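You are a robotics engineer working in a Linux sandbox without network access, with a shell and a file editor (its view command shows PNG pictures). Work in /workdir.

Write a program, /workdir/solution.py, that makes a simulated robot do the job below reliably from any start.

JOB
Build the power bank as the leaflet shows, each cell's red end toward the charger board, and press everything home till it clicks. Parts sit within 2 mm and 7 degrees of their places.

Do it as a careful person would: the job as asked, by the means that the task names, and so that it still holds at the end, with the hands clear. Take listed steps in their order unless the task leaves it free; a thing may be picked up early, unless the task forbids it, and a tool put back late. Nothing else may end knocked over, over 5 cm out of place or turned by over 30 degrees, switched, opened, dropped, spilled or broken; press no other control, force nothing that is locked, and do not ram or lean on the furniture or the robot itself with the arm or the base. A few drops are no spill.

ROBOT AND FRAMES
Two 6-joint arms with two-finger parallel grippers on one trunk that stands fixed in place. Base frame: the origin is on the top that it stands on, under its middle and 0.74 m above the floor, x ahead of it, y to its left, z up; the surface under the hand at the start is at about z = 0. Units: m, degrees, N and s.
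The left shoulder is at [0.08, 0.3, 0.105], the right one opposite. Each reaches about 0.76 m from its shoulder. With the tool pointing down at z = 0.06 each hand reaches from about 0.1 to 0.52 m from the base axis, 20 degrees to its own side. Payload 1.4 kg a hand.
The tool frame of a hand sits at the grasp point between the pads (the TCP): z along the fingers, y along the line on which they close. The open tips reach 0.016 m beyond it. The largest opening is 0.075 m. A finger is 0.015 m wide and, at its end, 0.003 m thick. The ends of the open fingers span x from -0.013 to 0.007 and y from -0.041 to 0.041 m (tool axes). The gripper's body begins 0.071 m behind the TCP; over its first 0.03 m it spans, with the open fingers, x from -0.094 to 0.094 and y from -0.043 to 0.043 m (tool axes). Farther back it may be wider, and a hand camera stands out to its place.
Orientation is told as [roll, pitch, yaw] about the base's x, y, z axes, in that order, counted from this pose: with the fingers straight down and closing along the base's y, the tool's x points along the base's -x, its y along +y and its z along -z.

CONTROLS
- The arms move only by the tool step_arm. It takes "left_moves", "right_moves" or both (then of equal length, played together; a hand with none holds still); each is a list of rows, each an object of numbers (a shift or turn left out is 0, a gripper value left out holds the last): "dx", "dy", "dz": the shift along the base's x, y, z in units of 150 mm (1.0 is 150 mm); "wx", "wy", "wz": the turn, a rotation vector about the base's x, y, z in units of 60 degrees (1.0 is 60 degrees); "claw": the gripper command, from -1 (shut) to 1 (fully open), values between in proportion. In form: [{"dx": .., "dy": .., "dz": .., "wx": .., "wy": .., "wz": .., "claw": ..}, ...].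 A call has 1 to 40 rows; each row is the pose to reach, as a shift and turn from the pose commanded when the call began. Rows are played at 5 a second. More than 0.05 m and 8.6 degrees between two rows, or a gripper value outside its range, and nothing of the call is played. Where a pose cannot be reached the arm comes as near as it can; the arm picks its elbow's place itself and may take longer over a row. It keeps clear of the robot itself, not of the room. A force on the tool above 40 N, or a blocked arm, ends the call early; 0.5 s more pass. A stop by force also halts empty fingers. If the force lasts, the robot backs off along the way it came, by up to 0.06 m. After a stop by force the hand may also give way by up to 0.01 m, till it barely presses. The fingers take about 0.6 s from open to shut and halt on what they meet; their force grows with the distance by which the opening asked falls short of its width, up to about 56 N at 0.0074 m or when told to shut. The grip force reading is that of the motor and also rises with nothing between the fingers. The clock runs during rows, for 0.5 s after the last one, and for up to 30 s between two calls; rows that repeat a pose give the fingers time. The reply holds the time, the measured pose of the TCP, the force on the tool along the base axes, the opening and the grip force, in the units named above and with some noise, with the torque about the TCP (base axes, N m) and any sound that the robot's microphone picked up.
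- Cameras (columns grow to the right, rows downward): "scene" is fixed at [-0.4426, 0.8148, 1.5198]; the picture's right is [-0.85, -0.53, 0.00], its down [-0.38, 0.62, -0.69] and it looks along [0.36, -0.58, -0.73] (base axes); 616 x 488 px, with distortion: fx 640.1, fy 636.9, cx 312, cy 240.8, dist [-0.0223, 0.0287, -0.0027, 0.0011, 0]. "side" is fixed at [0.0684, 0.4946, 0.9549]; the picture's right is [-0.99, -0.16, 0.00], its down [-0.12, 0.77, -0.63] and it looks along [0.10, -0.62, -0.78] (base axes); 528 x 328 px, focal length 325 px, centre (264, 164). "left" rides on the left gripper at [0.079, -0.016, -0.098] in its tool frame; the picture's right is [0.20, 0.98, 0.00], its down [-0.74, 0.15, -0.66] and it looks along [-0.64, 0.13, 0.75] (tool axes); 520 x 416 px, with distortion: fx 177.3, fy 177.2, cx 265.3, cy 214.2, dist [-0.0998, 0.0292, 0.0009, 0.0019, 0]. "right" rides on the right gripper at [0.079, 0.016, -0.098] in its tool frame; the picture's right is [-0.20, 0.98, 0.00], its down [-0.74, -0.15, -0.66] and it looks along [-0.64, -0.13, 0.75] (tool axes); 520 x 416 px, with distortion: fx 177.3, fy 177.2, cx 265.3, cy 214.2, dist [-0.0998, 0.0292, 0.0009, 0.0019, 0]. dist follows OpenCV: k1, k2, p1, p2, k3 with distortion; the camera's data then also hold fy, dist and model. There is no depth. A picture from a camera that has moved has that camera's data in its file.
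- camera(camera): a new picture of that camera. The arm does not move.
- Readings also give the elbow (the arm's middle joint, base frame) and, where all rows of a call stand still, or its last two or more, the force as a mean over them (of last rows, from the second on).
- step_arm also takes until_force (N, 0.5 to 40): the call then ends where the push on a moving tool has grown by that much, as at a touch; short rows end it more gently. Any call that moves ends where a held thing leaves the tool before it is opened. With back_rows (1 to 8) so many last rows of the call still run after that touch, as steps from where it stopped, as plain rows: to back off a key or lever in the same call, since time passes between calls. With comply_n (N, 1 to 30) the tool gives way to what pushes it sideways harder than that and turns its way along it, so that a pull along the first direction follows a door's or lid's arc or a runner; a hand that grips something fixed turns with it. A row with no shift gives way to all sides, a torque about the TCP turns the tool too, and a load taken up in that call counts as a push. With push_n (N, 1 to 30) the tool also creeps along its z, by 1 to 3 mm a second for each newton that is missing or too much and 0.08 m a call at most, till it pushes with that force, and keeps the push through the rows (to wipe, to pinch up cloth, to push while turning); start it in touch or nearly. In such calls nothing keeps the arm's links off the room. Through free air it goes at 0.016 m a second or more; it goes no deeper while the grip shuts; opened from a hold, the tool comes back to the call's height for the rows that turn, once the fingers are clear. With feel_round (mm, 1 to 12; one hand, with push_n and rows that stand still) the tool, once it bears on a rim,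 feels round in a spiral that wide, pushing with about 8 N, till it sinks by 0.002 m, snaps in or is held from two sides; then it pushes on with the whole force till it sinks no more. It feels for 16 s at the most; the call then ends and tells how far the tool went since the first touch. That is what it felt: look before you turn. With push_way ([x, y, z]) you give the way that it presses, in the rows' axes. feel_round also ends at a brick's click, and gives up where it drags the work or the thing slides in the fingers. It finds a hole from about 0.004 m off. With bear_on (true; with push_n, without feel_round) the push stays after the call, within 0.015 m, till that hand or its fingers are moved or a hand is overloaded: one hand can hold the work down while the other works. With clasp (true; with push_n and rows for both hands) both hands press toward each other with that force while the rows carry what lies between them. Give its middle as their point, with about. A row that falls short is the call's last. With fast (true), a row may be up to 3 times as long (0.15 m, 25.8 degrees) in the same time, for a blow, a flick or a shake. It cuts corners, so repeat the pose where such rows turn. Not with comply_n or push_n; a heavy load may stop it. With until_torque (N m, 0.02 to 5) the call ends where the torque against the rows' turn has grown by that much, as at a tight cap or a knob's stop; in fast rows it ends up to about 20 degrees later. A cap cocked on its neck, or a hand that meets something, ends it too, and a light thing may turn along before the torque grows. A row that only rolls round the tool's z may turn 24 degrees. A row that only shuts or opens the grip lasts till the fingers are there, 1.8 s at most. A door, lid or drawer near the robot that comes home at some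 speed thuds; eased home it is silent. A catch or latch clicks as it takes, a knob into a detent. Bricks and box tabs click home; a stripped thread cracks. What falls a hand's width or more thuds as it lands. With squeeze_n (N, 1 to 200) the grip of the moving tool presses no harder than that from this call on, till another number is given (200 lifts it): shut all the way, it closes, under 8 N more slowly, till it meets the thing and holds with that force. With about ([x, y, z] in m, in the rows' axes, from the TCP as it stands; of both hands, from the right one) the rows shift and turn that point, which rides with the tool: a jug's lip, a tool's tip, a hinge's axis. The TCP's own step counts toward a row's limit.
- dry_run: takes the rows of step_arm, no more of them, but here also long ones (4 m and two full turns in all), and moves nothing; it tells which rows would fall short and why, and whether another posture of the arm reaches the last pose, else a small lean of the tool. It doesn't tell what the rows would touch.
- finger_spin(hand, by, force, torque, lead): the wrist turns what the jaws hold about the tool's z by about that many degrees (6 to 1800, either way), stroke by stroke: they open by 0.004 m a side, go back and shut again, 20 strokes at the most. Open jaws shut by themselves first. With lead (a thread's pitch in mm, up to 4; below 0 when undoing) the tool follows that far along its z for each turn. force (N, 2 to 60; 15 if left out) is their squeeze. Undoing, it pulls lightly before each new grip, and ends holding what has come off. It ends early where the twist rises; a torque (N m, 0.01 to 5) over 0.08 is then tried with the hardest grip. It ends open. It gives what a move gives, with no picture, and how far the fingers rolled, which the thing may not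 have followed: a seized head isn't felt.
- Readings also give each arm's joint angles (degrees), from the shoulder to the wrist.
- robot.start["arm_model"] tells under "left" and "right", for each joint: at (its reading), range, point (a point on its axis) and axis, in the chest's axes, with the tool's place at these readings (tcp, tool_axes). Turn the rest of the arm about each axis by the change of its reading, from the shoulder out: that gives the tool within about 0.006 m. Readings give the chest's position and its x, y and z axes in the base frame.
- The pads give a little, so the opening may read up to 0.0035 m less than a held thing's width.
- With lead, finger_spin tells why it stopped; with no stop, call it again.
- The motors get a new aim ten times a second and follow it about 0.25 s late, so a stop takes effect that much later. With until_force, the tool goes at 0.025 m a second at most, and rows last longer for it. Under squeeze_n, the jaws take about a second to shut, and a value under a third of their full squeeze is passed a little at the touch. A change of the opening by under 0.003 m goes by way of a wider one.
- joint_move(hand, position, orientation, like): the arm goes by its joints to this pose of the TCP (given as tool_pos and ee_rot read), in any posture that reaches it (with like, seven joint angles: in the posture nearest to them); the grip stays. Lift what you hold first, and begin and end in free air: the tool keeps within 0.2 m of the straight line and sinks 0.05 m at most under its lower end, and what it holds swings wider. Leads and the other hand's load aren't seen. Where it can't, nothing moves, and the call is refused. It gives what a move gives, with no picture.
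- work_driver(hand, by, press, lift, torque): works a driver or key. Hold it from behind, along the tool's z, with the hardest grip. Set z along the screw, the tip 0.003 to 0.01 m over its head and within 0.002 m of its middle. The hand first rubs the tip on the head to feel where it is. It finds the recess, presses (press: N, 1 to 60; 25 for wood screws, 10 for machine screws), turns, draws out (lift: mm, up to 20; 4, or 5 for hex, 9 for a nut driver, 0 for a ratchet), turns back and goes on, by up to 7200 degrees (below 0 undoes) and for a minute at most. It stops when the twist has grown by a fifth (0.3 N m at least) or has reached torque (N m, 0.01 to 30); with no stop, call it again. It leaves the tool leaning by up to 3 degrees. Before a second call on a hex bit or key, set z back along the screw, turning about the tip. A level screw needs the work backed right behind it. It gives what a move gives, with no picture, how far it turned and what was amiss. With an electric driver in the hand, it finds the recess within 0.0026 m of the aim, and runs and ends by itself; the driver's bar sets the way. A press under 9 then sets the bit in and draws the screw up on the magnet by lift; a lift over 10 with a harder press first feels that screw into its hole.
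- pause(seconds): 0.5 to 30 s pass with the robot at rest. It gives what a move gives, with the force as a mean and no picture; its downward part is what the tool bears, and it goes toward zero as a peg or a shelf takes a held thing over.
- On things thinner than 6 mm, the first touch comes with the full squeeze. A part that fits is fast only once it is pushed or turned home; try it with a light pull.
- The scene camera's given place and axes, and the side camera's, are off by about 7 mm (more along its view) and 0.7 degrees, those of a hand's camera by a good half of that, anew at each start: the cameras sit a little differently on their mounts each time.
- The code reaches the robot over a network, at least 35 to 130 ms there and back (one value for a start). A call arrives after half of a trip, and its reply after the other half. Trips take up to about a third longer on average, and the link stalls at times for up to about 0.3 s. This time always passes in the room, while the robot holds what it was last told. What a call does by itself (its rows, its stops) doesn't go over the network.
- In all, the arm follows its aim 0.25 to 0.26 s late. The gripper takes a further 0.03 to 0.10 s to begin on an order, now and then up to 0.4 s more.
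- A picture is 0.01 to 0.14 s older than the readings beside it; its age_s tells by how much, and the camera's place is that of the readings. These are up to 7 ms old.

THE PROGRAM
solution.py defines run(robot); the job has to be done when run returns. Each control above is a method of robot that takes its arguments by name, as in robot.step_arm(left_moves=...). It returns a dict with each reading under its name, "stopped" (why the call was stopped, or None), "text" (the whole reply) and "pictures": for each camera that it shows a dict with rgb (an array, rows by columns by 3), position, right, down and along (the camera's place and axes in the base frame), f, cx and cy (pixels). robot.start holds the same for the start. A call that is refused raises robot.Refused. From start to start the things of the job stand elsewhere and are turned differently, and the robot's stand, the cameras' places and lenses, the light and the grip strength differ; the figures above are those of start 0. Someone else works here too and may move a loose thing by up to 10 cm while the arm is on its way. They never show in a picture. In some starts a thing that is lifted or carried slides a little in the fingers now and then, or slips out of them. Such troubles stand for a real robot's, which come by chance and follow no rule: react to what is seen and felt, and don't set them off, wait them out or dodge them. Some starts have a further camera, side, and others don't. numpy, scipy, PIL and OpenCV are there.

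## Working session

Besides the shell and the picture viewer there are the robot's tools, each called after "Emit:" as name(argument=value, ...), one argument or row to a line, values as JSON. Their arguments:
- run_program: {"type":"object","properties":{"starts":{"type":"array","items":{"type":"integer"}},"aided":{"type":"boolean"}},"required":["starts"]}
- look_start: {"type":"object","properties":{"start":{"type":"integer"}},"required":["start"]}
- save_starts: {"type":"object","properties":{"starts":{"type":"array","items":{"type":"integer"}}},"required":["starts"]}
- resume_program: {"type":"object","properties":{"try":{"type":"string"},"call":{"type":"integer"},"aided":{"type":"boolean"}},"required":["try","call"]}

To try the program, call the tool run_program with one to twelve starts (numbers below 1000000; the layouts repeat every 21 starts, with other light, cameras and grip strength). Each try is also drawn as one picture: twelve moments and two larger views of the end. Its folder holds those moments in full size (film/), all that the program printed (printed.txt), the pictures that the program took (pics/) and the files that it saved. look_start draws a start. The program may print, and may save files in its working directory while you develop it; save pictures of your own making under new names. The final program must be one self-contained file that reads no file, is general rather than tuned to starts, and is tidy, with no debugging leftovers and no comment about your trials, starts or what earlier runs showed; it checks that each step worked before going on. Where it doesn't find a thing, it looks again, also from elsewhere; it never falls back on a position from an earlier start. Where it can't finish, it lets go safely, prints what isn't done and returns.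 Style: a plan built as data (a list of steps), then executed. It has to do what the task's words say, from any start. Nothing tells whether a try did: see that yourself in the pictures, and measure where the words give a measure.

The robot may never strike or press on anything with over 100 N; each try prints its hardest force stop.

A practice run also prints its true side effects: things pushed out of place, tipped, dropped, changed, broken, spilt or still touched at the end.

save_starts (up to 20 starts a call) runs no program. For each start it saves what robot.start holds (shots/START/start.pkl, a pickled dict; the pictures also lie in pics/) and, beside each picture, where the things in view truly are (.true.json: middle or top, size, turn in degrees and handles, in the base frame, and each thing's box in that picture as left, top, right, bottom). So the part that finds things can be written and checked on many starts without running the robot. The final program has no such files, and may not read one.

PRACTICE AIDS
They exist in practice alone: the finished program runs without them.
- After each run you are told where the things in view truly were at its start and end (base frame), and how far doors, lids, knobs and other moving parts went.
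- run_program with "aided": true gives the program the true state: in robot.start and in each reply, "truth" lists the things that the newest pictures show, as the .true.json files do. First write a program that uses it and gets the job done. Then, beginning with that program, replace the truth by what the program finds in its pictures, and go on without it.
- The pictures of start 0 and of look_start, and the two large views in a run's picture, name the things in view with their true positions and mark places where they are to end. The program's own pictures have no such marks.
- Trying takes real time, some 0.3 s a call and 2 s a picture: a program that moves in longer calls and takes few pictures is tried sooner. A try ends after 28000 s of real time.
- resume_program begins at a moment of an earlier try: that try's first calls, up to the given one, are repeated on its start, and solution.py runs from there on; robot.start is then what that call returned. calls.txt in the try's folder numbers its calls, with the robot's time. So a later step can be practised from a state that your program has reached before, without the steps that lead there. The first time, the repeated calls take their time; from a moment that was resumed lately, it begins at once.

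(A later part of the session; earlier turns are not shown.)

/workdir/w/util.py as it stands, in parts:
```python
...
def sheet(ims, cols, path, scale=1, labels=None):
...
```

```bash
cd /workdir && ls -la . w runs && cat w/base.py
```

```text
.:
total 40
drwxr-xr-x  8 agent agent 4096 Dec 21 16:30 .
drwxr-xr-x 22 root  root  4096 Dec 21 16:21 ..
drwxr-xr-x  2 agent agent 4096 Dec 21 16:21 pics
drwxr-xr-x 12 agent agent 4096 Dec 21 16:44 runs
drwxr-xr-x 42 agent agent 4096 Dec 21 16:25 shots
-rw-r--r--  1 agent agent 1283 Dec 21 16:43 solution.py
drwxr-xr-x  2 agent agent 4096 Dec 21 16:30 src
drwxr-xr-x  3 agent agent 4096 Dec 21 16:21 start0
drwxr-xr-x  3 agent agent 4096 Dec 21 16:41 w

runs:
total 48
drwxr-xr-x 12 agent agent 4096 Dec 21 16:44 .
drwxr-xr-x  8 agent agent 4096 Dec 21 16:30 ..
drwxr-xr-x  3 agent agent 4096 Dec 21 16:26 003_start1
drwxr-xr-x  4 agent agent 4096 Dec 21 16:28 004_start4
drwxr-xr-x  4 agent agent 4096 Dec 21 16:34 005_start4
drwxr-xr-x  4 agent agent 4096 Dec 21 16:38 006_start12
drwxr-xr-x  4 agent agent 4096 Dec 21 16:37 006_start13
drwxr-xr-x  4 agent agent 4096 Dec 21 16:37 006_start5
drwxr-xr-x  4 agent agent 4096 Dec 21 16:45 007_start1
drwxr-xr-x  4 agent agent 4096 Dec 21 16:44 007_start11
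drwxr-xr-x  4 agent agent 4096 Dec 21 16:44 007_start7
drwxr-xr-x  4 agent agent 4096 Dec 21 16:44 007_start9

w:
total 13952
drwxr-xr-x 3 agent agent    4096 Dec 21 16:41 .
drwxr-xr-x 8 agent agent    4096 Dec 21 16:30 ..
drwxr-xr-x 2 agent agent    4096 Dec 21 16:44 __pycache__
-rw-r--r-- 1 agent agent 2063478 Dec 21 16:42 a.png
-rw-r--r-- 1 agent agent 1752187 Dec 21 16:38 b.png
-rw-r--r-- 1 agent agent    4765 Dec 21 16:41 ba.py
-rw-r--r-- 1 agent agent    2344 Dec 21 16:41 ba_shell.py
-rw-r--r-- 1 agent agent    5568 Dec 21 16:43 base.py
-rw-r--r-- 1 agent agent    1083 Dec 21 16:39 fit_shell.py
-rw-r--r-- 1 agent agent    1489 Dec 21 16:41 kcal.py
-rw-r--r-- 1 agent agent     556 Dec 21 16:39 o1.py
-rw-r--r-- 1 agent agent 2482739 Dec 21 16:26 sc0.png
-rw-r--r-- 1 agent agent 2630887 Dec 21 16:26 sc1.png
-rw-r--r-- 1 agent agent 2459623 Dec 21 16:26 sc2.png
-rw-r--r-- 1 agent agent 1256683 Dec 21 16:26 sc3.png
-rw-r--r-- 1 agent agent   19372 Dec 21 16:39 shell_006_start12.pkl
-rw-r--r-- 1 agent agent   11386 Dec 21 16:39 shell_006_start13.pkl
-rw-r--r-- 1 agent agent   11386 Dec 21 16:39 shell_006_start5.pkl
-rw-r--r-- 1 agent agent 1526431 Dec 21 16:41 shell_views.pkl
-rw-r--r-- 1 agent agent     620 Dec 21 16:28 util.py
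-rw-r--r-- 1 agent agent    5175 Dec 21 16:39 vis0.py
import numpy as np, pickle, time, cv2
from scipy.spatial.transform import Rotation as Rot
R0 = np.diag([-1.,1,-1])
def T_(p=(0,0,0),R=None):
    T=np.eye(4); T[:3,3]=p
    if R is not None: T[:3,:3]=R
    return T
def rot_of(rpy): return Rot.from_euler('xyz', rpy, degrees=True).as_matrix() @ R0
def pose(p,rpy): return T_(p,rot_of(rpy))
def rpy_of(T): return Rot.from_matrix(T[:3,:3]@R0).as_euler('xyz',degrees=True)
def expm(w): return cv2.Rodrigues(np.asarray(w,float))[0]
def logm(R): return Rot.from_matrix(R).as_rotvec()
def inv(T):
    o=np.eye(4); o[:3,:3]=T[:3,:3].T; o[:3,3]=-T[:3,:3].T@T[:3,3]; return o
def tf(T,P): return np.asarray(P,float)@T[:3,:3].T+T[:3,3]
def ortho(R):
    u,_,v=np.linalg.svd(R); return u@v
def camT(p): return T_(p['position'],ortho(np.array([p['right'],p['down'],p['along']]).T))
def toolT(r,h='right'): return pose(r[h+'_tool_pos'],r[h+'_ee_rot'])
J=[0,1,3,4,5,6]
class Kin:
    def __init__(s,start,h='right'):
        m=start['arm_model'][h]
        s.q0=np.radians(np.array(m['at'])[J]); s.pt=np.array(m['point'])[J]+np.array(start['chest position']); ax=np.array(m['axis'])[J]
        s.ax=ax/np.linalg.norm(ax,axis=1)[:,None]; s.lim=np.radians(np.array(m['range'])[J])
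        s.T0=T_(np.array(m['tcp'])+start['chest position'],ortho(np.array(m['tool_axes']).T))
    def fk(s,q,jac=False):
        T=np.eye(4); A=[];P=[]
        for a,p,d in zip(s.ax,s.pt,q-s.q0):
            A.append(T[:3,:3]@a); P.append(tf(T,p))
            R=expm(a*d); T=T@T_(p-R@p,R)
        T=T@s.T0
        if not jac: return T
        A=np.array(A);P=np.array(P)
        return T,np.vstack([np.cross(A,T[:3,3]-P).T,A.T]),P
    def ik(s,T,q):
        q=np.array(q,float)
        for i in range(30):
            F,Jm,_=s.fk(q,True)
            e=np.r_[T[:3,3]-F[:3,3],logm(T[:3,:3]@F[:3,:3].T)]
            if np.abs(e).max()<1e-7: break
            d=np.linalg.solve(Jm.T@Jm+1e-8*np.eye(6),Jm.T@e); q+=d*min(1,0.5/np.abs(d).max())
        return q
def project(pic,Pc):
    z=np.maximum(Pc[...,2],1e-4); x=Pc[...,0]/z; y=Pc[...,1]/z
    k1,k2,p1,p2,k3=pic.get('dist',(0,0,0,0,0)); r2=x*x+y*y; g=1+r2*(k1+r2*(k2+r2*k3))
    return np.stack([pic['f']*(x*g+2*p1*x*y+p2*(r2+2*x*x))+pic['cx'],pic.get('fy',pic['f'])*(y*g+p1*(r2+2*y*y)+2*p2*x*y)+pic['cy']],-1)
def rays(pic,uv):
    uv=np.asarray(uv,float); xd=(uv[...,0]-pic['cx'])/pic['f']; yd=(uv[...,1]-pic['cy'])/pic.get('fy',pic['f'])
    k1,k2,p1,p2,k3=pic.get('dist',(0,0,0,0,0)); x,y=xd,yd
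    for _ in range(25):
        r2=x*x+y*y; g=1+r2*(k1+r2*(k2+r2*k3))
        x,y=0.3*x+0.7*(xd-2*p1*x*y-p2*(r2+2*x*x))/g,0.3*y+0.7*(yd-p1*(r2+2*y*y)-2*p2*x*y)/g
    return np.stack([x,y,np.ones_like(x)],-1)
class Arm:
    def __init__(s,robot,h='right'):
        s.robot=robot; s.h=h; s.r=robot.start; s.cmd=toolT(s.r,h); s.kin=Kin(robot.start,h); s.log=[]; s.moves=[]
    @property
    def T(s): return toolT(s.r,s.h)
    def play(s,Ts,claw=None,**kw):
        rows=[]
        for T in Ts:
            a=(T[:3,3]-s.cmd[:3,3])/0.15; b=np.degrees(logm(T[:3,:3]@s.cmd[:3,:3].T))/60
            row=dict(dx=a[0],dy=a[1],dz=a[2],wx=b[0],wy=b[1],wz=b[2])
            if claw is not None: row['claw']=claw
            rows.append({k:float(v) for k,v in row.items()})
        s.r=r=s.robot.step_arm(**{s.h+'_moves':rows},**kw)
        bad=r['stopped'] or 'out of reach' in r['text']
        s.cmd=s.T if bad else Ts[-1].copy()
        extra=[l for l in r['text'].split('\n') if not l.startswith(('left_','right_','chest','t:','right joints','left joints','stops so far'))]
        if extra: print('   !',extra)
        s.moves.append((Ts[-1].copy(),{k:v for k,v in r.items() if k!='pictures'}))
        return r
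    def line(s,T,step=0.025,turn=6,T0=None):
        T0=s.cmd if T0 is None else T0
        d=T[:3,3]-T0[:3,3]; w=logm(T[:3,:3]@T0[:3,:3].T)
        n=int(max(1,np.ceil(np.linalg.norm(d)/step),np.ceil(np.degrees(np.linalg.norm(w))/turn)))
        return [T_(T0[:3,3]+d*i/n,expm(w*i/n)@T0[:3,:3]) for i in range(1,n+1)]
    def go(s,T,claw=None,step=0.025,hold=1,**kw):
        Ts=s.line(T,step)+[T]*hold
        while len(Ts)>40:
            s.play(Ts[:36],claw,**kw); Ts=Ts[36:]
        return s.play(Ts,claw,**kw)
    def snap(s,name='',cam=None):
        cam=cam or s.h
        r=s.robot.camera(camera=cam)
        e=dict(name=name,r={k:v for k,v in s.r.items() if k!='pictures'},pic=r['pictures'][cam],truth=r.get('truth'),cmd=s.cmd.copy())
        s.log.append(e); return e
    def save(s): pickle.dump(dict(log=s.log,moves=s.moves,start={k:v for k,v in s.robot.start.items()}),open('log.pkl','wb'))
def polar(r,az,z,pitch=0,rel=0):
    a=np.radians(az); return pose([0.06+r*np.cos(a),-0.3+r*np.sin(a),z],[0,pitch,az+rel])
def seed(T,h='right'):
    az=np.degrees(np.arctan2(T[1,3]+(0.3 if h=='right' else -0.3),T[0,3]-0.06)); yaw=np.degrees(np.arctan2(-T[1,0],-T[0,0]))
    rel=(yaw-az+180)%360-180; s=1 if h=='right' else -1
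    return np.radians([s*az,15,95,60,90,-s*rel])
def joint_go(a,T,claw=None,hold=2,q1=None):
    q0=a.kin.ik(a.cmd,np.radians(np.array(a.r[a.h+'_joint angles'])[J])); q1=a.kin.ik(T,seed(T,a.h) if q1 is None else q1)
    if (q1<a.kin.lim[:,0]).any() or (q1>a.kin.lim[:,1]).any(): print('LIMIT',np.degrees(q1).round()); return None
    n=1
    while True:
        Ts=[a.kin.fk(q0+(q1-q0)*i/n) for i in range(n+1)]
        if all(np.linalg.norm(A[:3,3]-B[:3,3])<0.035 and np.linalg.norm(logm(A[:3,:3]@B[:3,:3].T))<0.13 for A,B in zip(Ts,Ts[1:])): break
        n+=1
    Ts=Ts[1:]+[T]*hold
    while len(Ts)>20: a.play(Ts[:16],claw); Ts=Ts[16:]
    return a.play(Ts,claw)
```

```bash
cd /workdir && cat solution.py && cat w/util.py && cat w/vis0.py && cat w/ba.py
```

```text
import sys; sys.path.insert(0,'/workdir/w')
from base import *
def run(robot):
    a=Arm(robot); b=Arm(robot,'left'); b.log=a.log
    try:
        joint_go(a,polar(0.33,-45,0.22,-45))
        for c in (1,0.6,0.2,-0.2,-0.6,-0.85,-1,1):
            a.go(a.cmd,claw=c,hold=5); a.snap('finger')
        for r,az,z,p in [(0.22,-88,0.15,0),(0.22,-45,0.15,0),(0.22,0,0.15,0),(0.22,40,0.15,0),(0.22,80,0.15,0),(0.38,55,0.16,-12),(0.42,28,0.16,-15),(0.42,0,0.16,-15),(0.42,-28,0.16,-15),(0.38,-52,0.16,-15)]:
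            joint_go(a,polar(r,az,z,p)); a.snap('survey')
        if abs(robot.start['pictures']['scene']['position'][0]+0.1691)<0.02:
            R=np.array([[1.,0,0],[0,0,1],[0,-1,0]]).T
            T=T_(np.array([0.37,0.05,0.16])-R@np.array([0.079,-0.016,-0.098]),R)
            qw=np.radians([10,-10,110,0,70,-30]); b.r=a.r; joint_go(b,b.kin.fk(qw),q1=qw,claw=-0.9)
            joint_go(b,T,q1=np.radians([44,1,153,-64,44,-90])); a.r=b.r
            joint_go(a,pose([0.36,-0.14,0.17],[0,-15,0]),claw=-0.2)
            for y,yw,c in ((-0.06,0,-0.2),(-0.04,0,-0.2),(-0.04,0,-1),(-0.04,30,-0.2),(-0.04,60,-0.2),(-0.04,90,-0.2),(-0.04,90,-1),(-0.04,-20,-0.2)):
                a.go(pose([0.36,y,0.16],[0,-15,yw]),claw=c,hold=4); b.r=a.r; b.snap('side')
    finally:
        a.save()
import pickle, cv2, numpy as np
def sheet(ims, cols, path, scale=1, labels=None):
    ims=[cv2.resize(np.ascontiguousarray(i),None,fx=scale,fy=scale,interpolation=cv2.INTER_CUBIC) if scale!=1 else i.copy() for i in ims]
    h=max(i.shape[0] for i in ims); w=max(i.shape[1] for i in ims)
    rows=(len(ims)+cols-1)//cols
    out=np.zeros((rows*h,cols*w,3),np.uint8)
    for k,i in enumerate(ims):
        y,x=k//cols*h,k%cols*w
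        out[y:y+i.shape[0],x:x+i.shape[1]]=i
        cv2.putText(out,str(labels[k] if labels is not None else k),(x+3,y+14),0,0.5,(255,255,0),1,cv2.LINE_AA)
    cv2.imwrite(path,out[...,::-1])
from base import *
MM=1e-3
def chans(pic):
    if '_c' not in pic: pic['_c']=pic['rgb'].astype(np.float32)
    return pic['_c']
def samp(img,uv):
    sh=uv.shape[:-1]; m=uv.reshape(-1,2).astype(np.float32); n=len(m); w=1024; pad=(-n)%w
    m=np.vstack([m,np.zeros((pad,2),np.float32)]).reshape(-1,w,2)
    o=cv2.remap(img,m,None,cv2.INTER_CUBIC,borderMode=cv2.BORDER_REPLICATE)
    return o.reshape((-1,)+img.shape[2:])[:n].reshape(sh+img.shape[2:])
def rrect(L,W,r,z,step=2.5,sign=1,skip=None):
    P=[];Tn=[];I=[]
    for sy in (1,-1):
        for x in np.arange(-L/2+r+step/2,L/2-r,step):
            if skip and skip(x): continue
            P.append((x,sy*W/2,z));Tn.append((1,0,0));I.append((0,-sy*sign,0))
        for y in np.arange(-W/2+r+step/4,W/2-r,step/2):
            P.append((sy*L/2,y,z));Tn.append((0,1,0));I.append((-sy*sign,0,0))
    return np.array(P)*MM,np.array(Tn,float),np.array(I,float)
def cat(*ms): return tuple(np.vstack(x) for x in zip(*ms))
def normals(pic,T,P,Tn,I):
    Pc=tf(T,P); uv=project(pic,Pc)
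    t=project(pic,tf(T,P+Tn*1e-4))-uv; t/=np.linalg.norm(t,axis=1)[:,None]+1e-12
    n=np.stack([-t[:,1],t[:,0]],1); i=project(pic,tf(T,P+I*1e-4))-uv
    n*=np.sign((n*i).sum(1))[:,None]
    h,w=pic['rgb'].shape[:2]
    ok=(Pc[:,2]>0.01)&(uv[:,0]>4)&(uv[:,0]<w-5)&(uv[:,1]>4)&(uv[:,1]<h-5)&(np.hypot(Pc[:,0],Pc[:,1])<2.2*Pc[:,2])
    return Pc,uv,n,t,ok
def measure(img,uv,n,t,L,g0):
    s=np.arange(-L-1,L+1.01,0.5)
    pts=uv[:,None,None]+s[None,:,None,None]*n[:,None,None]+np.array([-1,0,1.])[None,None,:,None]*t[:,None,None]
    pr=samp(img,pts).mean(2)
    g=pr[:,2:]-pr[:,:-2]; s=s[1:-1]
    pk=(g[:,1:-1]>=g[:,:-2])&(g[:,1:-1]>g[:,2:])
    sc=np.where(pk,np.minimum(g[:,1:-1],3*g0)*np.exp(-0.5*(s[1:-1]/(0.8*L))**2),-1)
    k=sc.argmax(1)+1; r=np.arange(len(k))
    a,b,c=g[r,k-1],g[r,k],g[r,k+1]
    off=0.5*(a-c)/np.minimum(a-2*b+c,-1e-6)
    return s[k]+0.5*np.clip(off,-1,1),np.where(sc[r,k-1]>0,np.clip(b/g0-0.3,0,1),0)
def jac(pic,T,P,n):
    Pc=tf(T,P); uv=project(pic,Pc); e=1e-5
    G=np.stack([((project(pic,Pc+e*a)-uv)*n).sum(1)/e for a in np.eye(3)],1)
    return np.hstack([G,np.cross(Pc-T[:3,3],G)])
def refine(pic,img,M,T,ranges=(8,6,4,3,2,2,2),g0=12,mask=None,sig=(0.01,0.01,0.005,0.06,0.06,0.06)):
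    P,Tn,I=M; T=T.copy()
    for L in ranges:
        Pc,uv,n,t,ok=normals(pic,T,P,Tn,I)
        if mask is not None: ok&=samp(mask,uv)<0.05
        if ok.sum()<10: return T,0,9,None
        d,w=measure(img,uv[ok],n[ok],t[ok],L,g0); Jm=jac(pic,T,P[ok],n[ok]); x=np.zeros(6)
        for c in (L,L/2,L/4,L/6):
            r=d-Jm@x; ww=w/(1+(r/c)**2)**2
            x=np.linalg.solve(Jm.T@(Jm*ww[:,None])+np.diag(0.5/np.square(sig)),Jm.T@(ww*d))
        T=T_(T[:3,3]+x[:3],expm(x[3:])@T[:3,:3])
    r=d-Jm@x; good=(np.abs(r)<0.7)&(w>0.3)
    return T,good.mean(),np.sqrt(np.mean(r[good]**2)) if good.any() else 9,(np.where(ok)[0],r,w,Jm)
def coarse(pic,img,M,T,rng=22,mask=None):
    P,Tn,I=M; b=cv2.GaussianBlur(img,(0,0),1.0)
    gx=cv2.Sobel(b,cv2.CV_32F,1,0)/8; gy=cv2.Sobel(b,cv2.CV_32F,0,1)/8
    best=(-1,T); h,w=img.shape; f=pic['f']
    a=np.arange(-rng,rng+1,1.5)/f
    for roll in np.radians(np.arange(-6,6.1,2)):
      for sc in (0.95,1,1.05):
        ray=T[:3,3]/np.linalg.norm(T[:3,3]); T1=T_(T[:3,3]*sc,expm(ray*roll)@T[:3,:3])
        Pc,uv,n,t,ok=normals(pic,T1,P[::2],Tn[::2],I[::2])
        if mask is not None: ok&=samp(mask,uv)<0.05
        if ok.sum()<10: continue
        Pc,uv,n=Pc[ok],uv[ok],n[ok]
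        dx=(project(pic,Pc@expm([0,1e-3,0]).T)-uv)/1e-3; dy=(project(pic,Pc@expm([1e-3,0,0]).T)-uv)/1e-3
        Q=uv[None,None]+a[:,None,None,None]*dx+a[None,:,None,None]*dy
        xi=np.clip(np.rint(Q[...,0]).astype(int),0,w-1); yi=np.clip(np.rint(Q[...,1]).astype(int),0,h-1)
        S=np.clip((gx[yi,xi]*n[:,0]+gy[yi,xi]*n[:,1])/15,-0.3,1).mean(-1)
        i,j=np.unravel_index(S.argmax(),S.shape)
        if S[i,j]>best[0]: best=(S[i,j],T_(R=expm([a[j],a[i],0]))@T1)
    return best[1]
def grip_mask(pics):
    m=np.max([p['rgb'].max(2) for p in pics],0)<125
    n,lab=cv2.connectedComponents(m.astype(np.uint8)); m=lab==lab[400,270]
    return cv2.dilate(m.astype(np.uint8),np.ones((7,7),np.uint8)).astype(np.float32)
def truthT(t): return T_([t['centre'][0],t['centre'][1],t['foot_top_z'][0]],expm([0,0,np.radians(t['yaw'])]))
def ortho_img(pic,T,xr,yr,z,res=0.125):
    X,Y=np.meshgrid(np.arange(xr[0],xr[1],res),np.arange(yr[1],yr[0],-res))
    Pc=tf(T,np.stack([X,Y,np.full_like(X,z)],-1)*MM); uv=project(pic,Pc).astype(np.float32)
    uv[(Pc[...,2]<0.01)|(np.hypot(Pc[...,0],Pc[...,1])>2.3*Pc[...,2])]=-99
    return cv2.remap(pic['rgb'],uv,None,cv2.INTER_CUBIC)
def grid(im,xr,yr,res=0.125,step=5):
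    im=im.copy()
    for x in range(int(np.ceil(xr[0]/step))*step,int(xr[1])+1,step):
        u=int(round((x-xr[0])/res)); im[::6,min(u,im.shape[1]-1)]=(0,0,255); 
        if x%(2*step)==0: cv2.putText(im,str(x),(u+1,im.shape[0]-3),0,0.4,(255,0,255),1)
    for y in range(int(np.ceil(yr[0]/step))*step,int(yr[1])+1,step):
        v=int(round((yr[1]-y)/res)); im[min(v,im.shape[0]-1),::6]=(0,0,255)
        if y%(2*step)==0: cv2.putText(im,str(y),(1,v-1),0,0.4,(255,0,255),1)
    return im
from vis0 import *
from util import sheet
np.set_printoptions(precision=2,suppress=True,linewidth=160)
CH={'R':(1,0,0),'L':(.33,.34,.33),'-L':(-.33,-.34,-.33),'-G':(0,-1,0),'RG':(1,-1,0),'YB':(.5,.5,-1),'RB':(1,0,-1),'BR':(-1,0,1),'GR':(-.5,1,-.5),'B':(0,0,1),'-B':(0,0,-1),'G':(0,1,0),'-R':(-1,0,0)}
def seg(a,b,inw,ch='L',kind=0,n=None,step=2.0,face=None):
    a=np.array(a,float);b=np.array(b,float); l=np.linalg.norm(b-a); n=n or max(1,int(round(l/step)))
    u=(np.arange(n)+0.5)/n
    return dict(P=(a+u[:,None]*(b-a))*MM,T=np.tile((b-a)/l,(n,1)),I=np.tile(np.array(inw,float),(n,1)),ch=np.tile(CH[ch],(n,1)),kind=np.full(n,kind),face=np.tile(np.array(face if face is not None else (0,0,0),float),(n,1)))
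def join(es):
    o={k:np.concatenate([e[k] for e in es]) for k in es[0]}; o['id']=np.concatenate([np.full(len(e['P']),i) for i,e in enumerate(es)]); return o
def hidden(P,C,boxes):
    d=C-P; h=np.zeros(len(P),bool)
    for lo,hi in boxes:
        with np.errstate(divide='ignore',invalid='ignore'):
            t1=(np.array(lo)*MM-P)/d; t2=(np.array(hi)*MM-P)/d
        a=np.minimum(t1,t2).max(1); b=np.maximum(t1,t2).min(1)
        h|=(b-np.maximum(a,0))*np.linalg.norm(d,axis=1)>0.6*MM
    return h
def meas(rgb,uv,n,t,ch,kind,L,g0=10):
    s=np.arange(-L-2,L+2.01,0.5)
    pts=uv[:,None,None]+s[None,:,None,None]*n[:,None,None]+np.array([-.8,0,.8])[None,None,:,None]*t[:,None,None]
    pr=(samp(rgb,pts).mean(2)*ch[:,None]).sum(-1)
    g=np.where(kind[:,None]==0,pr[:,4:-2]-pr[:,2:-4],pr[:,3:-3]-0.5*(pr[:,6:]+pr[:,:-6])); s=s[3:-3]
    pk=(g[:,1:-1]>=g[:,:-2])&(g[:,1:-1]>g[:,2:])
    sc=np.where(pk,np.minimum(g[:,1:-1],3*g0)*np.exp(-0.5*(s[1:-1]/(0.8*L))**2),-1)
    k=sc.argmax(1)+1; r=np.arange(len(k)); a,b,c=g[r,k-1],g[r,k],g[r,k+1]
    off=0.5*(a-c)/np.minimum(a-2*b+c,-1e-6)
    return s[k]+0.5*np.clip(off,-1,1),np.where(sc[r,k-1]>0,np.clip(b/g0-0.3,0,1),0)
def vis(v,M,boxes):
    Pc,uv,n,t,ok=normals(v['pic'],v['T'],M['P'],M['T'],M['I']); C=inv(v['T'])[:3,3]
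    ok&=~hidden(M['P'],C,boxes)
    d=C-M['P']; d/=np.linalg.norm(d,axis=1)[:,None]
    ok&=((M['face']*d).sum(1)>0.1)|~M['face'].any(1)
    if v.get('mask') is not None: ok&=samp(v['mask'],uv)<0.05
    return uv,n,t,ok
def bundle(views,model,par,free,ranges=(3,3,2,2,2,1.5),sig=(0.01,0.01,0.01,0.06,0.06,0.06),verbose=True,psig=3.0,bsig=0.3,intr=False):
    par=dict(par)
    for L in ranges:
        M,boxes=model(par); dP=[(model({**par,k:par[k]+0.01})[0]['P']-M['P'])/0.01 for k in free]
        m=len(free)+(4 if intr else 0)
        H=np.eye(m)/psig**2; b=np.zeros(m); keep=[]
        for v in views:
            uv,n,t,ok=vis(v,M,boxes)
            if ok.sum()<8: v['q']=0; continue
            d,w=meas(chans(v['pic']),uv[ok],n[ok],t[ok],M['ch'][ok],M['kind'][ok],L)
            Jm=np.c_[jac(v['pic'],v['T'],M['P'][ok],n[ok]),(M['kind'][ok]==0)*1.0]
            cols=[(Jm[:,:3]*(p[ok]@v['T'][:3,:3].T)).sum(1) for p in dP]
            if intr:
                pc=v['pic']; e=uv[ok]-[pc['cx'],pc['cy']]; en=(e*n[ok]).sum(1)
                cols+=[en/pc['f'],n[ok][:,0],n[ok][:,1],en*(e**2).sum(1)/pc['f']**2*0.01]
            Jp=np.stack(cols,1) if cols else np.zeros((len(d),0))
            x=np.zeros(7); x[6]=v.get('bias',0); Pr=np.diag(0.1/np.square(tuple(v.get('sig',sig))+(bsig,)))
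            for c in (L,L/2,L/3,L/4):
                ww=w/(1+((d-Jm@x)/c)**2)**2; A=Jm.T@(Jm*ww[:,None])+Pr
                x=np.linalg.solve(A,Jm.T@(ww*d))
            B=Jm.T@(Jp*ww[:,None]); Ai=np.linalg.inv(A); v['bias']=x[6]
            H+=Jp.T@(Jp*ww[:,None])-B.T@Ai@B; b+=Jp.T@(ww*d)-B.T@x
            r=d-Jm@x; good=(np.abs(r)<0.6)&(w>0.3); v['q']=good.mean(); v['rms']=np.sqrt(np.mean(r[good]**2)) if good.any() else 9
            v['res']=(M['id'][ok],r,w)
            keep.append((v,x,Ai@B))
        dp=np.linalg.solve(H,b) if m else np.zeros(0)
        for k,e in zip(free,dp): par[k]+=e
        for v,x,AB in keep:
            if not intr: x=x-AB@dp
            v['T']=T_(v['T'][:3,3]+x[:3],expm(x[3:6])@v['T'][:3,:3])
    if verbose:
        sd=np.sqrt(np.diag(np.linalg.inv(H)))*0.3 if m else []
        print(' '.join('%s=%.2f(%.2f)'%(k,par[k],s) for k,s in zip(free,sd)),dp[len(free):],sd[len(free):])
        print('q %.2f rms %.2f bias %.2f'%tuple(np.median([v.get(k,9) for v in views]) for k in ('q','rms','bias')))
    return par
def overlay(v,M,boxes,sc=4,pad=12,box=None):
    uv,n,t,ok=vis(v,M,boxes); im=v['pic']['rgb']; q=uv[ok]
    x0,y0=np.maximum(q.min(0)-pad,0).astype(int); x1,y1=(q.max(0)+pad).astype(int)
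    if box: x0,y0,x1,y1=box
    o=cv2.resize(im[y0:y1,x0:x1],None,fx=sc,fy=sc,interpolation=cv2.INTER_CUBIC)
    for p in q: cv2.circle(o,(int(((p[0]-x0+.5)*sc-.5)*16),int(((p[1]-y0+.5)*sc-.5)*16)),16,(255,0,255),-1,cv2.LINE_AA,4)
    return o
```

View /workdir/start0/pics/000_scene.png

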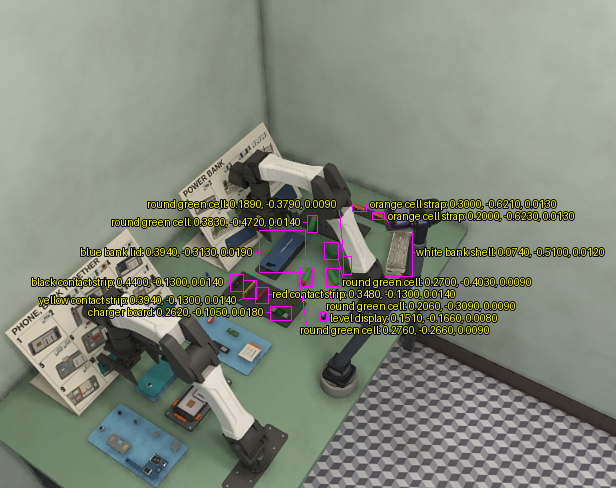

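```bash
cd /workdir && ls src pics start0/pics shots/3 shots/3/pics && cat w/ba_shell.py w/fit_shell.py w/kcal.py && python3 -c "
import json
d=json.load(open('shots/3/pics/000_scene.true.json'))
print(type(d)); 
for t in (d if isinstance(d,list) else d.get('things',d)): print(t)
"
```

```text
pics:

shots/3:
pics
start.pkl

shots/3/pics:
000_left.json
000_left.png
000_left.true.json
000_right.json
000_right.png
000_right.true.json
000_scene.json
000_scene.png
000_scene.true.json
000_side.json
000_side.png
000_side.true.json

src:

start0/pics:
000_left.json
000_left.png
000_right.json
000_right.png
000_scene.json
000_scene.png
000_side.json
000_side.png
import sys; sys.path.insert(0,'/workdir/w')
from ba import *
def model(p):
    E=[]; L=p['L']/2;W=p['W']/2; t=p['t']; z=24
    for s in (1,-1):
        for a,b,zz,n in ((-84,-30,z,22),(-12,40.5,z,22),(58.5,84,z,10),(-27.5,-14.5,p['zn'],5),(43,56,p['zn'],5)):
            E+=[seg((a,s*W,zz),(b,s*W,zz),(0,-s,0),'R',n=n),seg((a,s*(W-t),zz),(b,s*(W-t),zz),(0,s,0),'R',n=n)]
        te=p['te%d'%(s>0)]
        E+=[seg((s*L,-29,z),(s*L,29,z),(-s,0,0),'R',n=30),seg((s*(L-te),-29,z),(s*(L-te),29,z),(s,0,0),'R',n=30)]
        for a,b in ((-52,9),(19,79)):
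            E+=[seg((a,s*p['yr'],p['zr']),(b,s*p['yr'],p['zr']),(0,1,0),'L',1,n=12)]
    zf=p['zf']
    for y in (-p['pitch'],0,p['pitch']):
        for x in (p['xp0'],p['xp1']):
            for s in (1,-1):
                E+=[seg((x+s*1.6,y,zf),(x+s*3,y,zf),(0,1,0),'-G',1,n=2),seg((x,y+s*1.6,zf),(x,y+s*3,zf),(1,0,0),'-G',1,n=2)]
        for x in (p['xm0'],p['xm1']):
            E+=[seg((x-2,y,zf),(x+2,y,zf),(0,1,0),'-G',1,n=3),seg((x-p['lm'],y-.1,zf),(x-p['lm'],y+.1,zf),(1,0,0),'-G',n=1),seg((x+p['lm'],y-.1,zf),(x+p['lm'],y+.1,zf),(-1,0,0),'-G',n=1)]
    E+=[seg((p['xw'],-28,p['zw']),(p['xw'],28,p['zw']),(1,0,0),'L',1,n=20)]
    B=[((-L,W-t,0),(L,W,22)),((-L,-W,0),(L,-W+t,22)),((-L,-W,0),(-L+t,W,24)),((L-t,-W,0),(L,W,24)),((p['xw']-1,-W,0),(p['xw']+1,W,p['zw']-.3))]
    return join(E),B
par=dict(L=178,W=68,t=2,te0=2,te1=2,zn=22,yr=11,zr=10.8,zf=3.8,pitch=22,xp0=-47,xp1=23,xm0=5,xm1=75,lm=3.5,xw=-59.4,zw=15.9)
views=[]
for run in ('006_start12','006_start13','006_start5'):
    D=pickle.load(open(f'runs/{run}/log.pkl','rb')); L=D['log']; F=pickle.load(open(f'w/shell_{run}.pkl','rb'))
    mask=grip_mask([l['pic'] for l in L[5:]])
    for k in F:
        if k<38 or k in (39,41,42,45,46,47,54,55,56): views.append(dict(pic=L[k]['pic'],T=F[k][0],mask=mask,run=run,k=k,r=L[k]['r'],Tw=F[k][3]))
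par=bundle(views,model,par,[k for k in par if k not in('L','t','te0','te1')],ranges=(4,4,3,3,3,2,2,2,2,1.5))
for run in ('006_start12','006_start13','006_start5'): bundle([v for v in views if v['run']==run and v['q']>0.6],model,par,[],ranges=(1.5,),intr=True)
M,B=model(par)
pickle.dump(([{k:v for k,v in w.items() if k not in('pic','mask')}|{'cam':camT(w['pic'])} for w in views],par),open('w/shell_views.pkl','wb'))
#sheet([overlay(views[k],M,B,3) for k in (3,10,33,37)],2,'w/a.png')
import sys; sys.path.insert(0,'/workdir/w')
from util import *; from vis0 import *
np.set_printoptions(precision=2,suppress=True,linewidth=160)
M=cat(rrect(178,68,4,24),rrect(173.6,63.6,3,24,sign=-1))
for run in ('006_start12','006_start13','006_start5'):
    D=pickle.load(open(f'runs/{run}/log.pkl','rb')); L=D['log']
    mask=grip_mask([l['pic'] for l in L[5:]])
    out={}; ims=[]
    for k,l in enumerate(L):
        if not l['name'].startswith('white'): continue
        t=[x for x in l['truth'] if 'shell' in x['name']][0]; pic=l['pic']
        Tw=truthT(t); T0=inv(camT(pic))@Tw; img=np.ascontiguousarray(chans(pic)[...,0])
        T=coarse(pic,img,M,T0,mask=mask)
        T,q,rms,_=refine(pic,img,M,T,ranges=(6,5,4,3,3,2,2,2),mask=mask)
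        out[k]=(T,q,rms,Tw)
        C=Tw@inv(T); tool=toolT(l['r']); tt=C@inv(camT(pic))@tool
        if k%4==0: print(k,'%.2f %.2f'%(q,rms),(tt[:3,3]-tool[:3,3])*1000,np.degrees(logm(tt[:3,:3]@tool[:3,:3].T)),l['r']['right_ee_rot'])
    print(np.array([o[1] for o in out.values()]))
    pickle.dump(out,open(f'w/shell_{run}.pkl','wb'))
import sys; sys.path.insert(0,'/workdir/w')
from ba import *
from scipy.optimize import least_squares
V,par=pickle.load(open('w/shell_views.pkl','rb'))
for run in ('006_start12','006_start13','006_start5'):
    D=pickle.load(open(f'runs/{run}/log.pkl','rb')); K=Kin(D['start'])
    vs=[v for v in V if v['run']==run and v['q']>0.6]
    for v in vs:
        v['q']=K.ik(toolT(v['r']),np.radians(np.array(v['r']['right_joint angles'])[J]))
    mount=np.mean([inv(toolT(v['r']))@v['cam'] for v in vs],0); mount[:3,:3]=ortho(mount[:3,:3])
    for v in vs: v['q']=K.ik(v['cam']@inv(mount),v['q'])
    def res(x,show=False):
        S=T_(vs[0]['Tw'][:3,3]+np.r_[x[12:14],0]*MM,expm([0,0,np.radians(x[14])])@vs[0]['Tw'][:3,:3])
        Mo=mount@T_(x[6:9]*MM,expm(np.radians(x[9:12]))); R=[]
        for v in vs:
            F=K.fk(v['q']+np.radians(x[:6])); G=S@inv(v['T'])@inv(Mo)
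            R.append(np.r_[(G[:3,3]-F[:3,3])/MM,np.degrees(logm(G[:3,:3]@F[:3,:3].T))])
            if show: v['dq']=np.degrees(K.ik(G,v['q'])-v['q'])
        R=np.array(R)
        if show: return R
        return np.r_[(R*[1,1,1,3,3,3]).ravel(),x[:6]/5,x[6:9]/3,x[9:12]/0.4,x[12:15]/0.3]
    x=least_squares(res,np.zeros(15),loss='soft_l1').x
    R=res(x,True); print(run,len(vs),'dq',x[:6],'mount',x[6:12],'shell',x[12:],'\n rms',R.std(0),R.mean(0))
    dq=np.array([v['dq'] for v in vs]); print(' dq sd',dq.std(0))
    if run=='006_start13':
        for v in vs[:24]: print(np.degrees(v['q']).round(0),v['dq'])
<class 'dict'>
{'name': 'white bank shell', 'centre': [0.277, -0.269, 0.012], 'size': [0.178, 0.068, 0.024], 'yaw': -93.0, 'tilt': 0, 'foot_top_z': [0.0, 0.024], 'box': [312, 269, 368, 308]}
{'name': 'red contact strip', 'centre': [0.372, -0.088, 0.014], 'size': [0.004, 0.062, 0.017], 'yaw': -3.0, 'tilt': 0, 'foot_top_z': [0.005, 0.022], 'box': [266, 296, 282, 311]}
{'name': 'yellow contact strip', 'centre': [0.418, -0.09, 0.014], 'size': [0.004, 0.062, 0.017], 'yaw': -3.0, 'tilt': 0, 'foot_top_z': [0.005, 0.022], 'box': [255, 290, 271, 304]}
{'name': 'black contact strip', 'centre': [0.464, -0.092, 0.014], 'size': [0.004, 0.062, 0.017], 'yaw': -3.0, 'tilt': 0, 'foot_top_z': [0.005, 0.022], 'box': [243, 284, 260, 298]}
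{'name': 'charger board', 'centre': [0.287, -0.058, 0.018], 'size': [0.023, 0.06, 0.009], 'yaw': -93.0, 'tilt': 0, 'foot_top_z': [0.013, 0.022], 'box': [280, 313, 300, 326]}
{'name': 'level display', 'centre': [0.171, -0.196, 0.008], 'size': [0.014, 0.018, 0.016], 'yaw': -69.0, 'tilt': 0, 'foot_top_z': [0.0, 0.016], 'box': [351, 310, 359, 318]}
{'name': 'round green cell', 'centre': [0.094, -0.557, 0.009], 'size': [0.065, 0.018, 0.018], 'yaw': 144.0, 'tilt': 0, 'foot_top_z': [0.0, 0.018], 'box': [438, 261, 452, 277]}
{'name': 'round green cell', 'centre': [0.13, -0.381, 0.009], 'size': [0.065, 0.018, 0.018], 'yaw': 90.0, 'tilt': 0, 'foot_top_z': [0.0, 0.018]}
{'name': 'round green cell', 'centre': [0.353, -0.549, 0.014], 'size': [0.065, 0.018, 0.018], 'yaw': -155.0, 'tilt': 0, 'foot_top_z': [0.005, 0.023], 'box': [364, 238, 384, 246]}
{'name': 'round green cell', 'centre': [0.416, -0.503, 0.014], 'size': [0.065, 0.018, 0.018], 'yaw': -7.0, 'tilt': 0, 'foot_top_z': [0.005, 0.023], 'box': [341, 235, 359, 247]}
{'name': 'round green cell', 'centre': [0.188, -0.672, 0.009], 'size': [0.065, 0.018, 0.018], 'yaw': 12.0, 'tilt': 0, 'foot_top_z': [0.0, 0.018], 'box': [430, 241, 447, 249]}
{'name': 'round green cell', 'centre': [0.435, -0.622, 0.009], 'size': [0.065, 0.018, 0.018], 'yaw': 137.0, 'tilt': 96, 'foot_top_z': [-0.001, 0.019], 'box': [362, 221, 371, 234]}
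{'name': 'orange cell strap', 'centre': [0.257, -0.611, 0.013], 'size': [0.014, 0.068, 0.006], 'yaw': -93.0, 'tilt': 0, 'foot_top_z': [0.01, 0.016], 'box': [400, 239, 407, 244]}
{'name': 'orange cell strap', 'centre': [0.357, -0.616, 0.013], 'size': [0.014, 0.068, 0.006], 'yaw': -93.0, 'tilt': 0, 'foot_top_z': [0.01, 0.016], 'box': [376, 229, 394, 237]}
{'name': 'blue bank lid', 'centre': [0.413, -0.32, 0.019], 'size': [0.178, 0.068, 0.005], 'yaw': -83.0, 'tilt': 0, 'foot_top_z': [0.016, 0.022], 'box': [290, 247, 339, 279]}
{'name': 'teal back cover', 'centre': [0.42, 0.24, 0.018], 'size': [0.14, 0.068, 0.005], 'yaw': -90.0, 'tilt': 0, 'foot_top_z': [0.016, 0.021], 'box': [142, 335, 201, 374]}
```

```bash
cd /workdir && cat > w/o1.py <<'EOF'
import sys; sys.path.insert(0,'/workdir/w')
from util import *
D=pickle.load(open('runs/007_start7/log.pkl','rb')); L=D['log']
sheet([l['pic']['rgb'] for l in L if l['name']=='survey'][:9],3,'w/a.png',1)
D=pickle.load(open('runs/007_start1/log.pkl','rb')); L=D['log']
sheet([l['pic']['rgb'][150:416,130:400] for l in L if l['name']=='finger'][:6]+[L[6]['pic']['rgb'][150:416,130:400]],4,'w/b.png',1.5)
EOF
python3 w/o1.py; grep -n '!' runs/007_start7/printed.txt | head; grep -n '!' runs/007_start11/printed.txt | head
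```

```text
1:   ! ['the right forearm leant on something, up to 23 N', 'stopped in row 8 (right hand): the arm was blocked; the commanded pose is now the measured one']
2:   ! ['the right forearm leant on something, up to 27 N']
1:   ! ['the right forearm leant on something, up to 6 N']
2:   ! ['the right forearm leant on something, up to 12 N']
```

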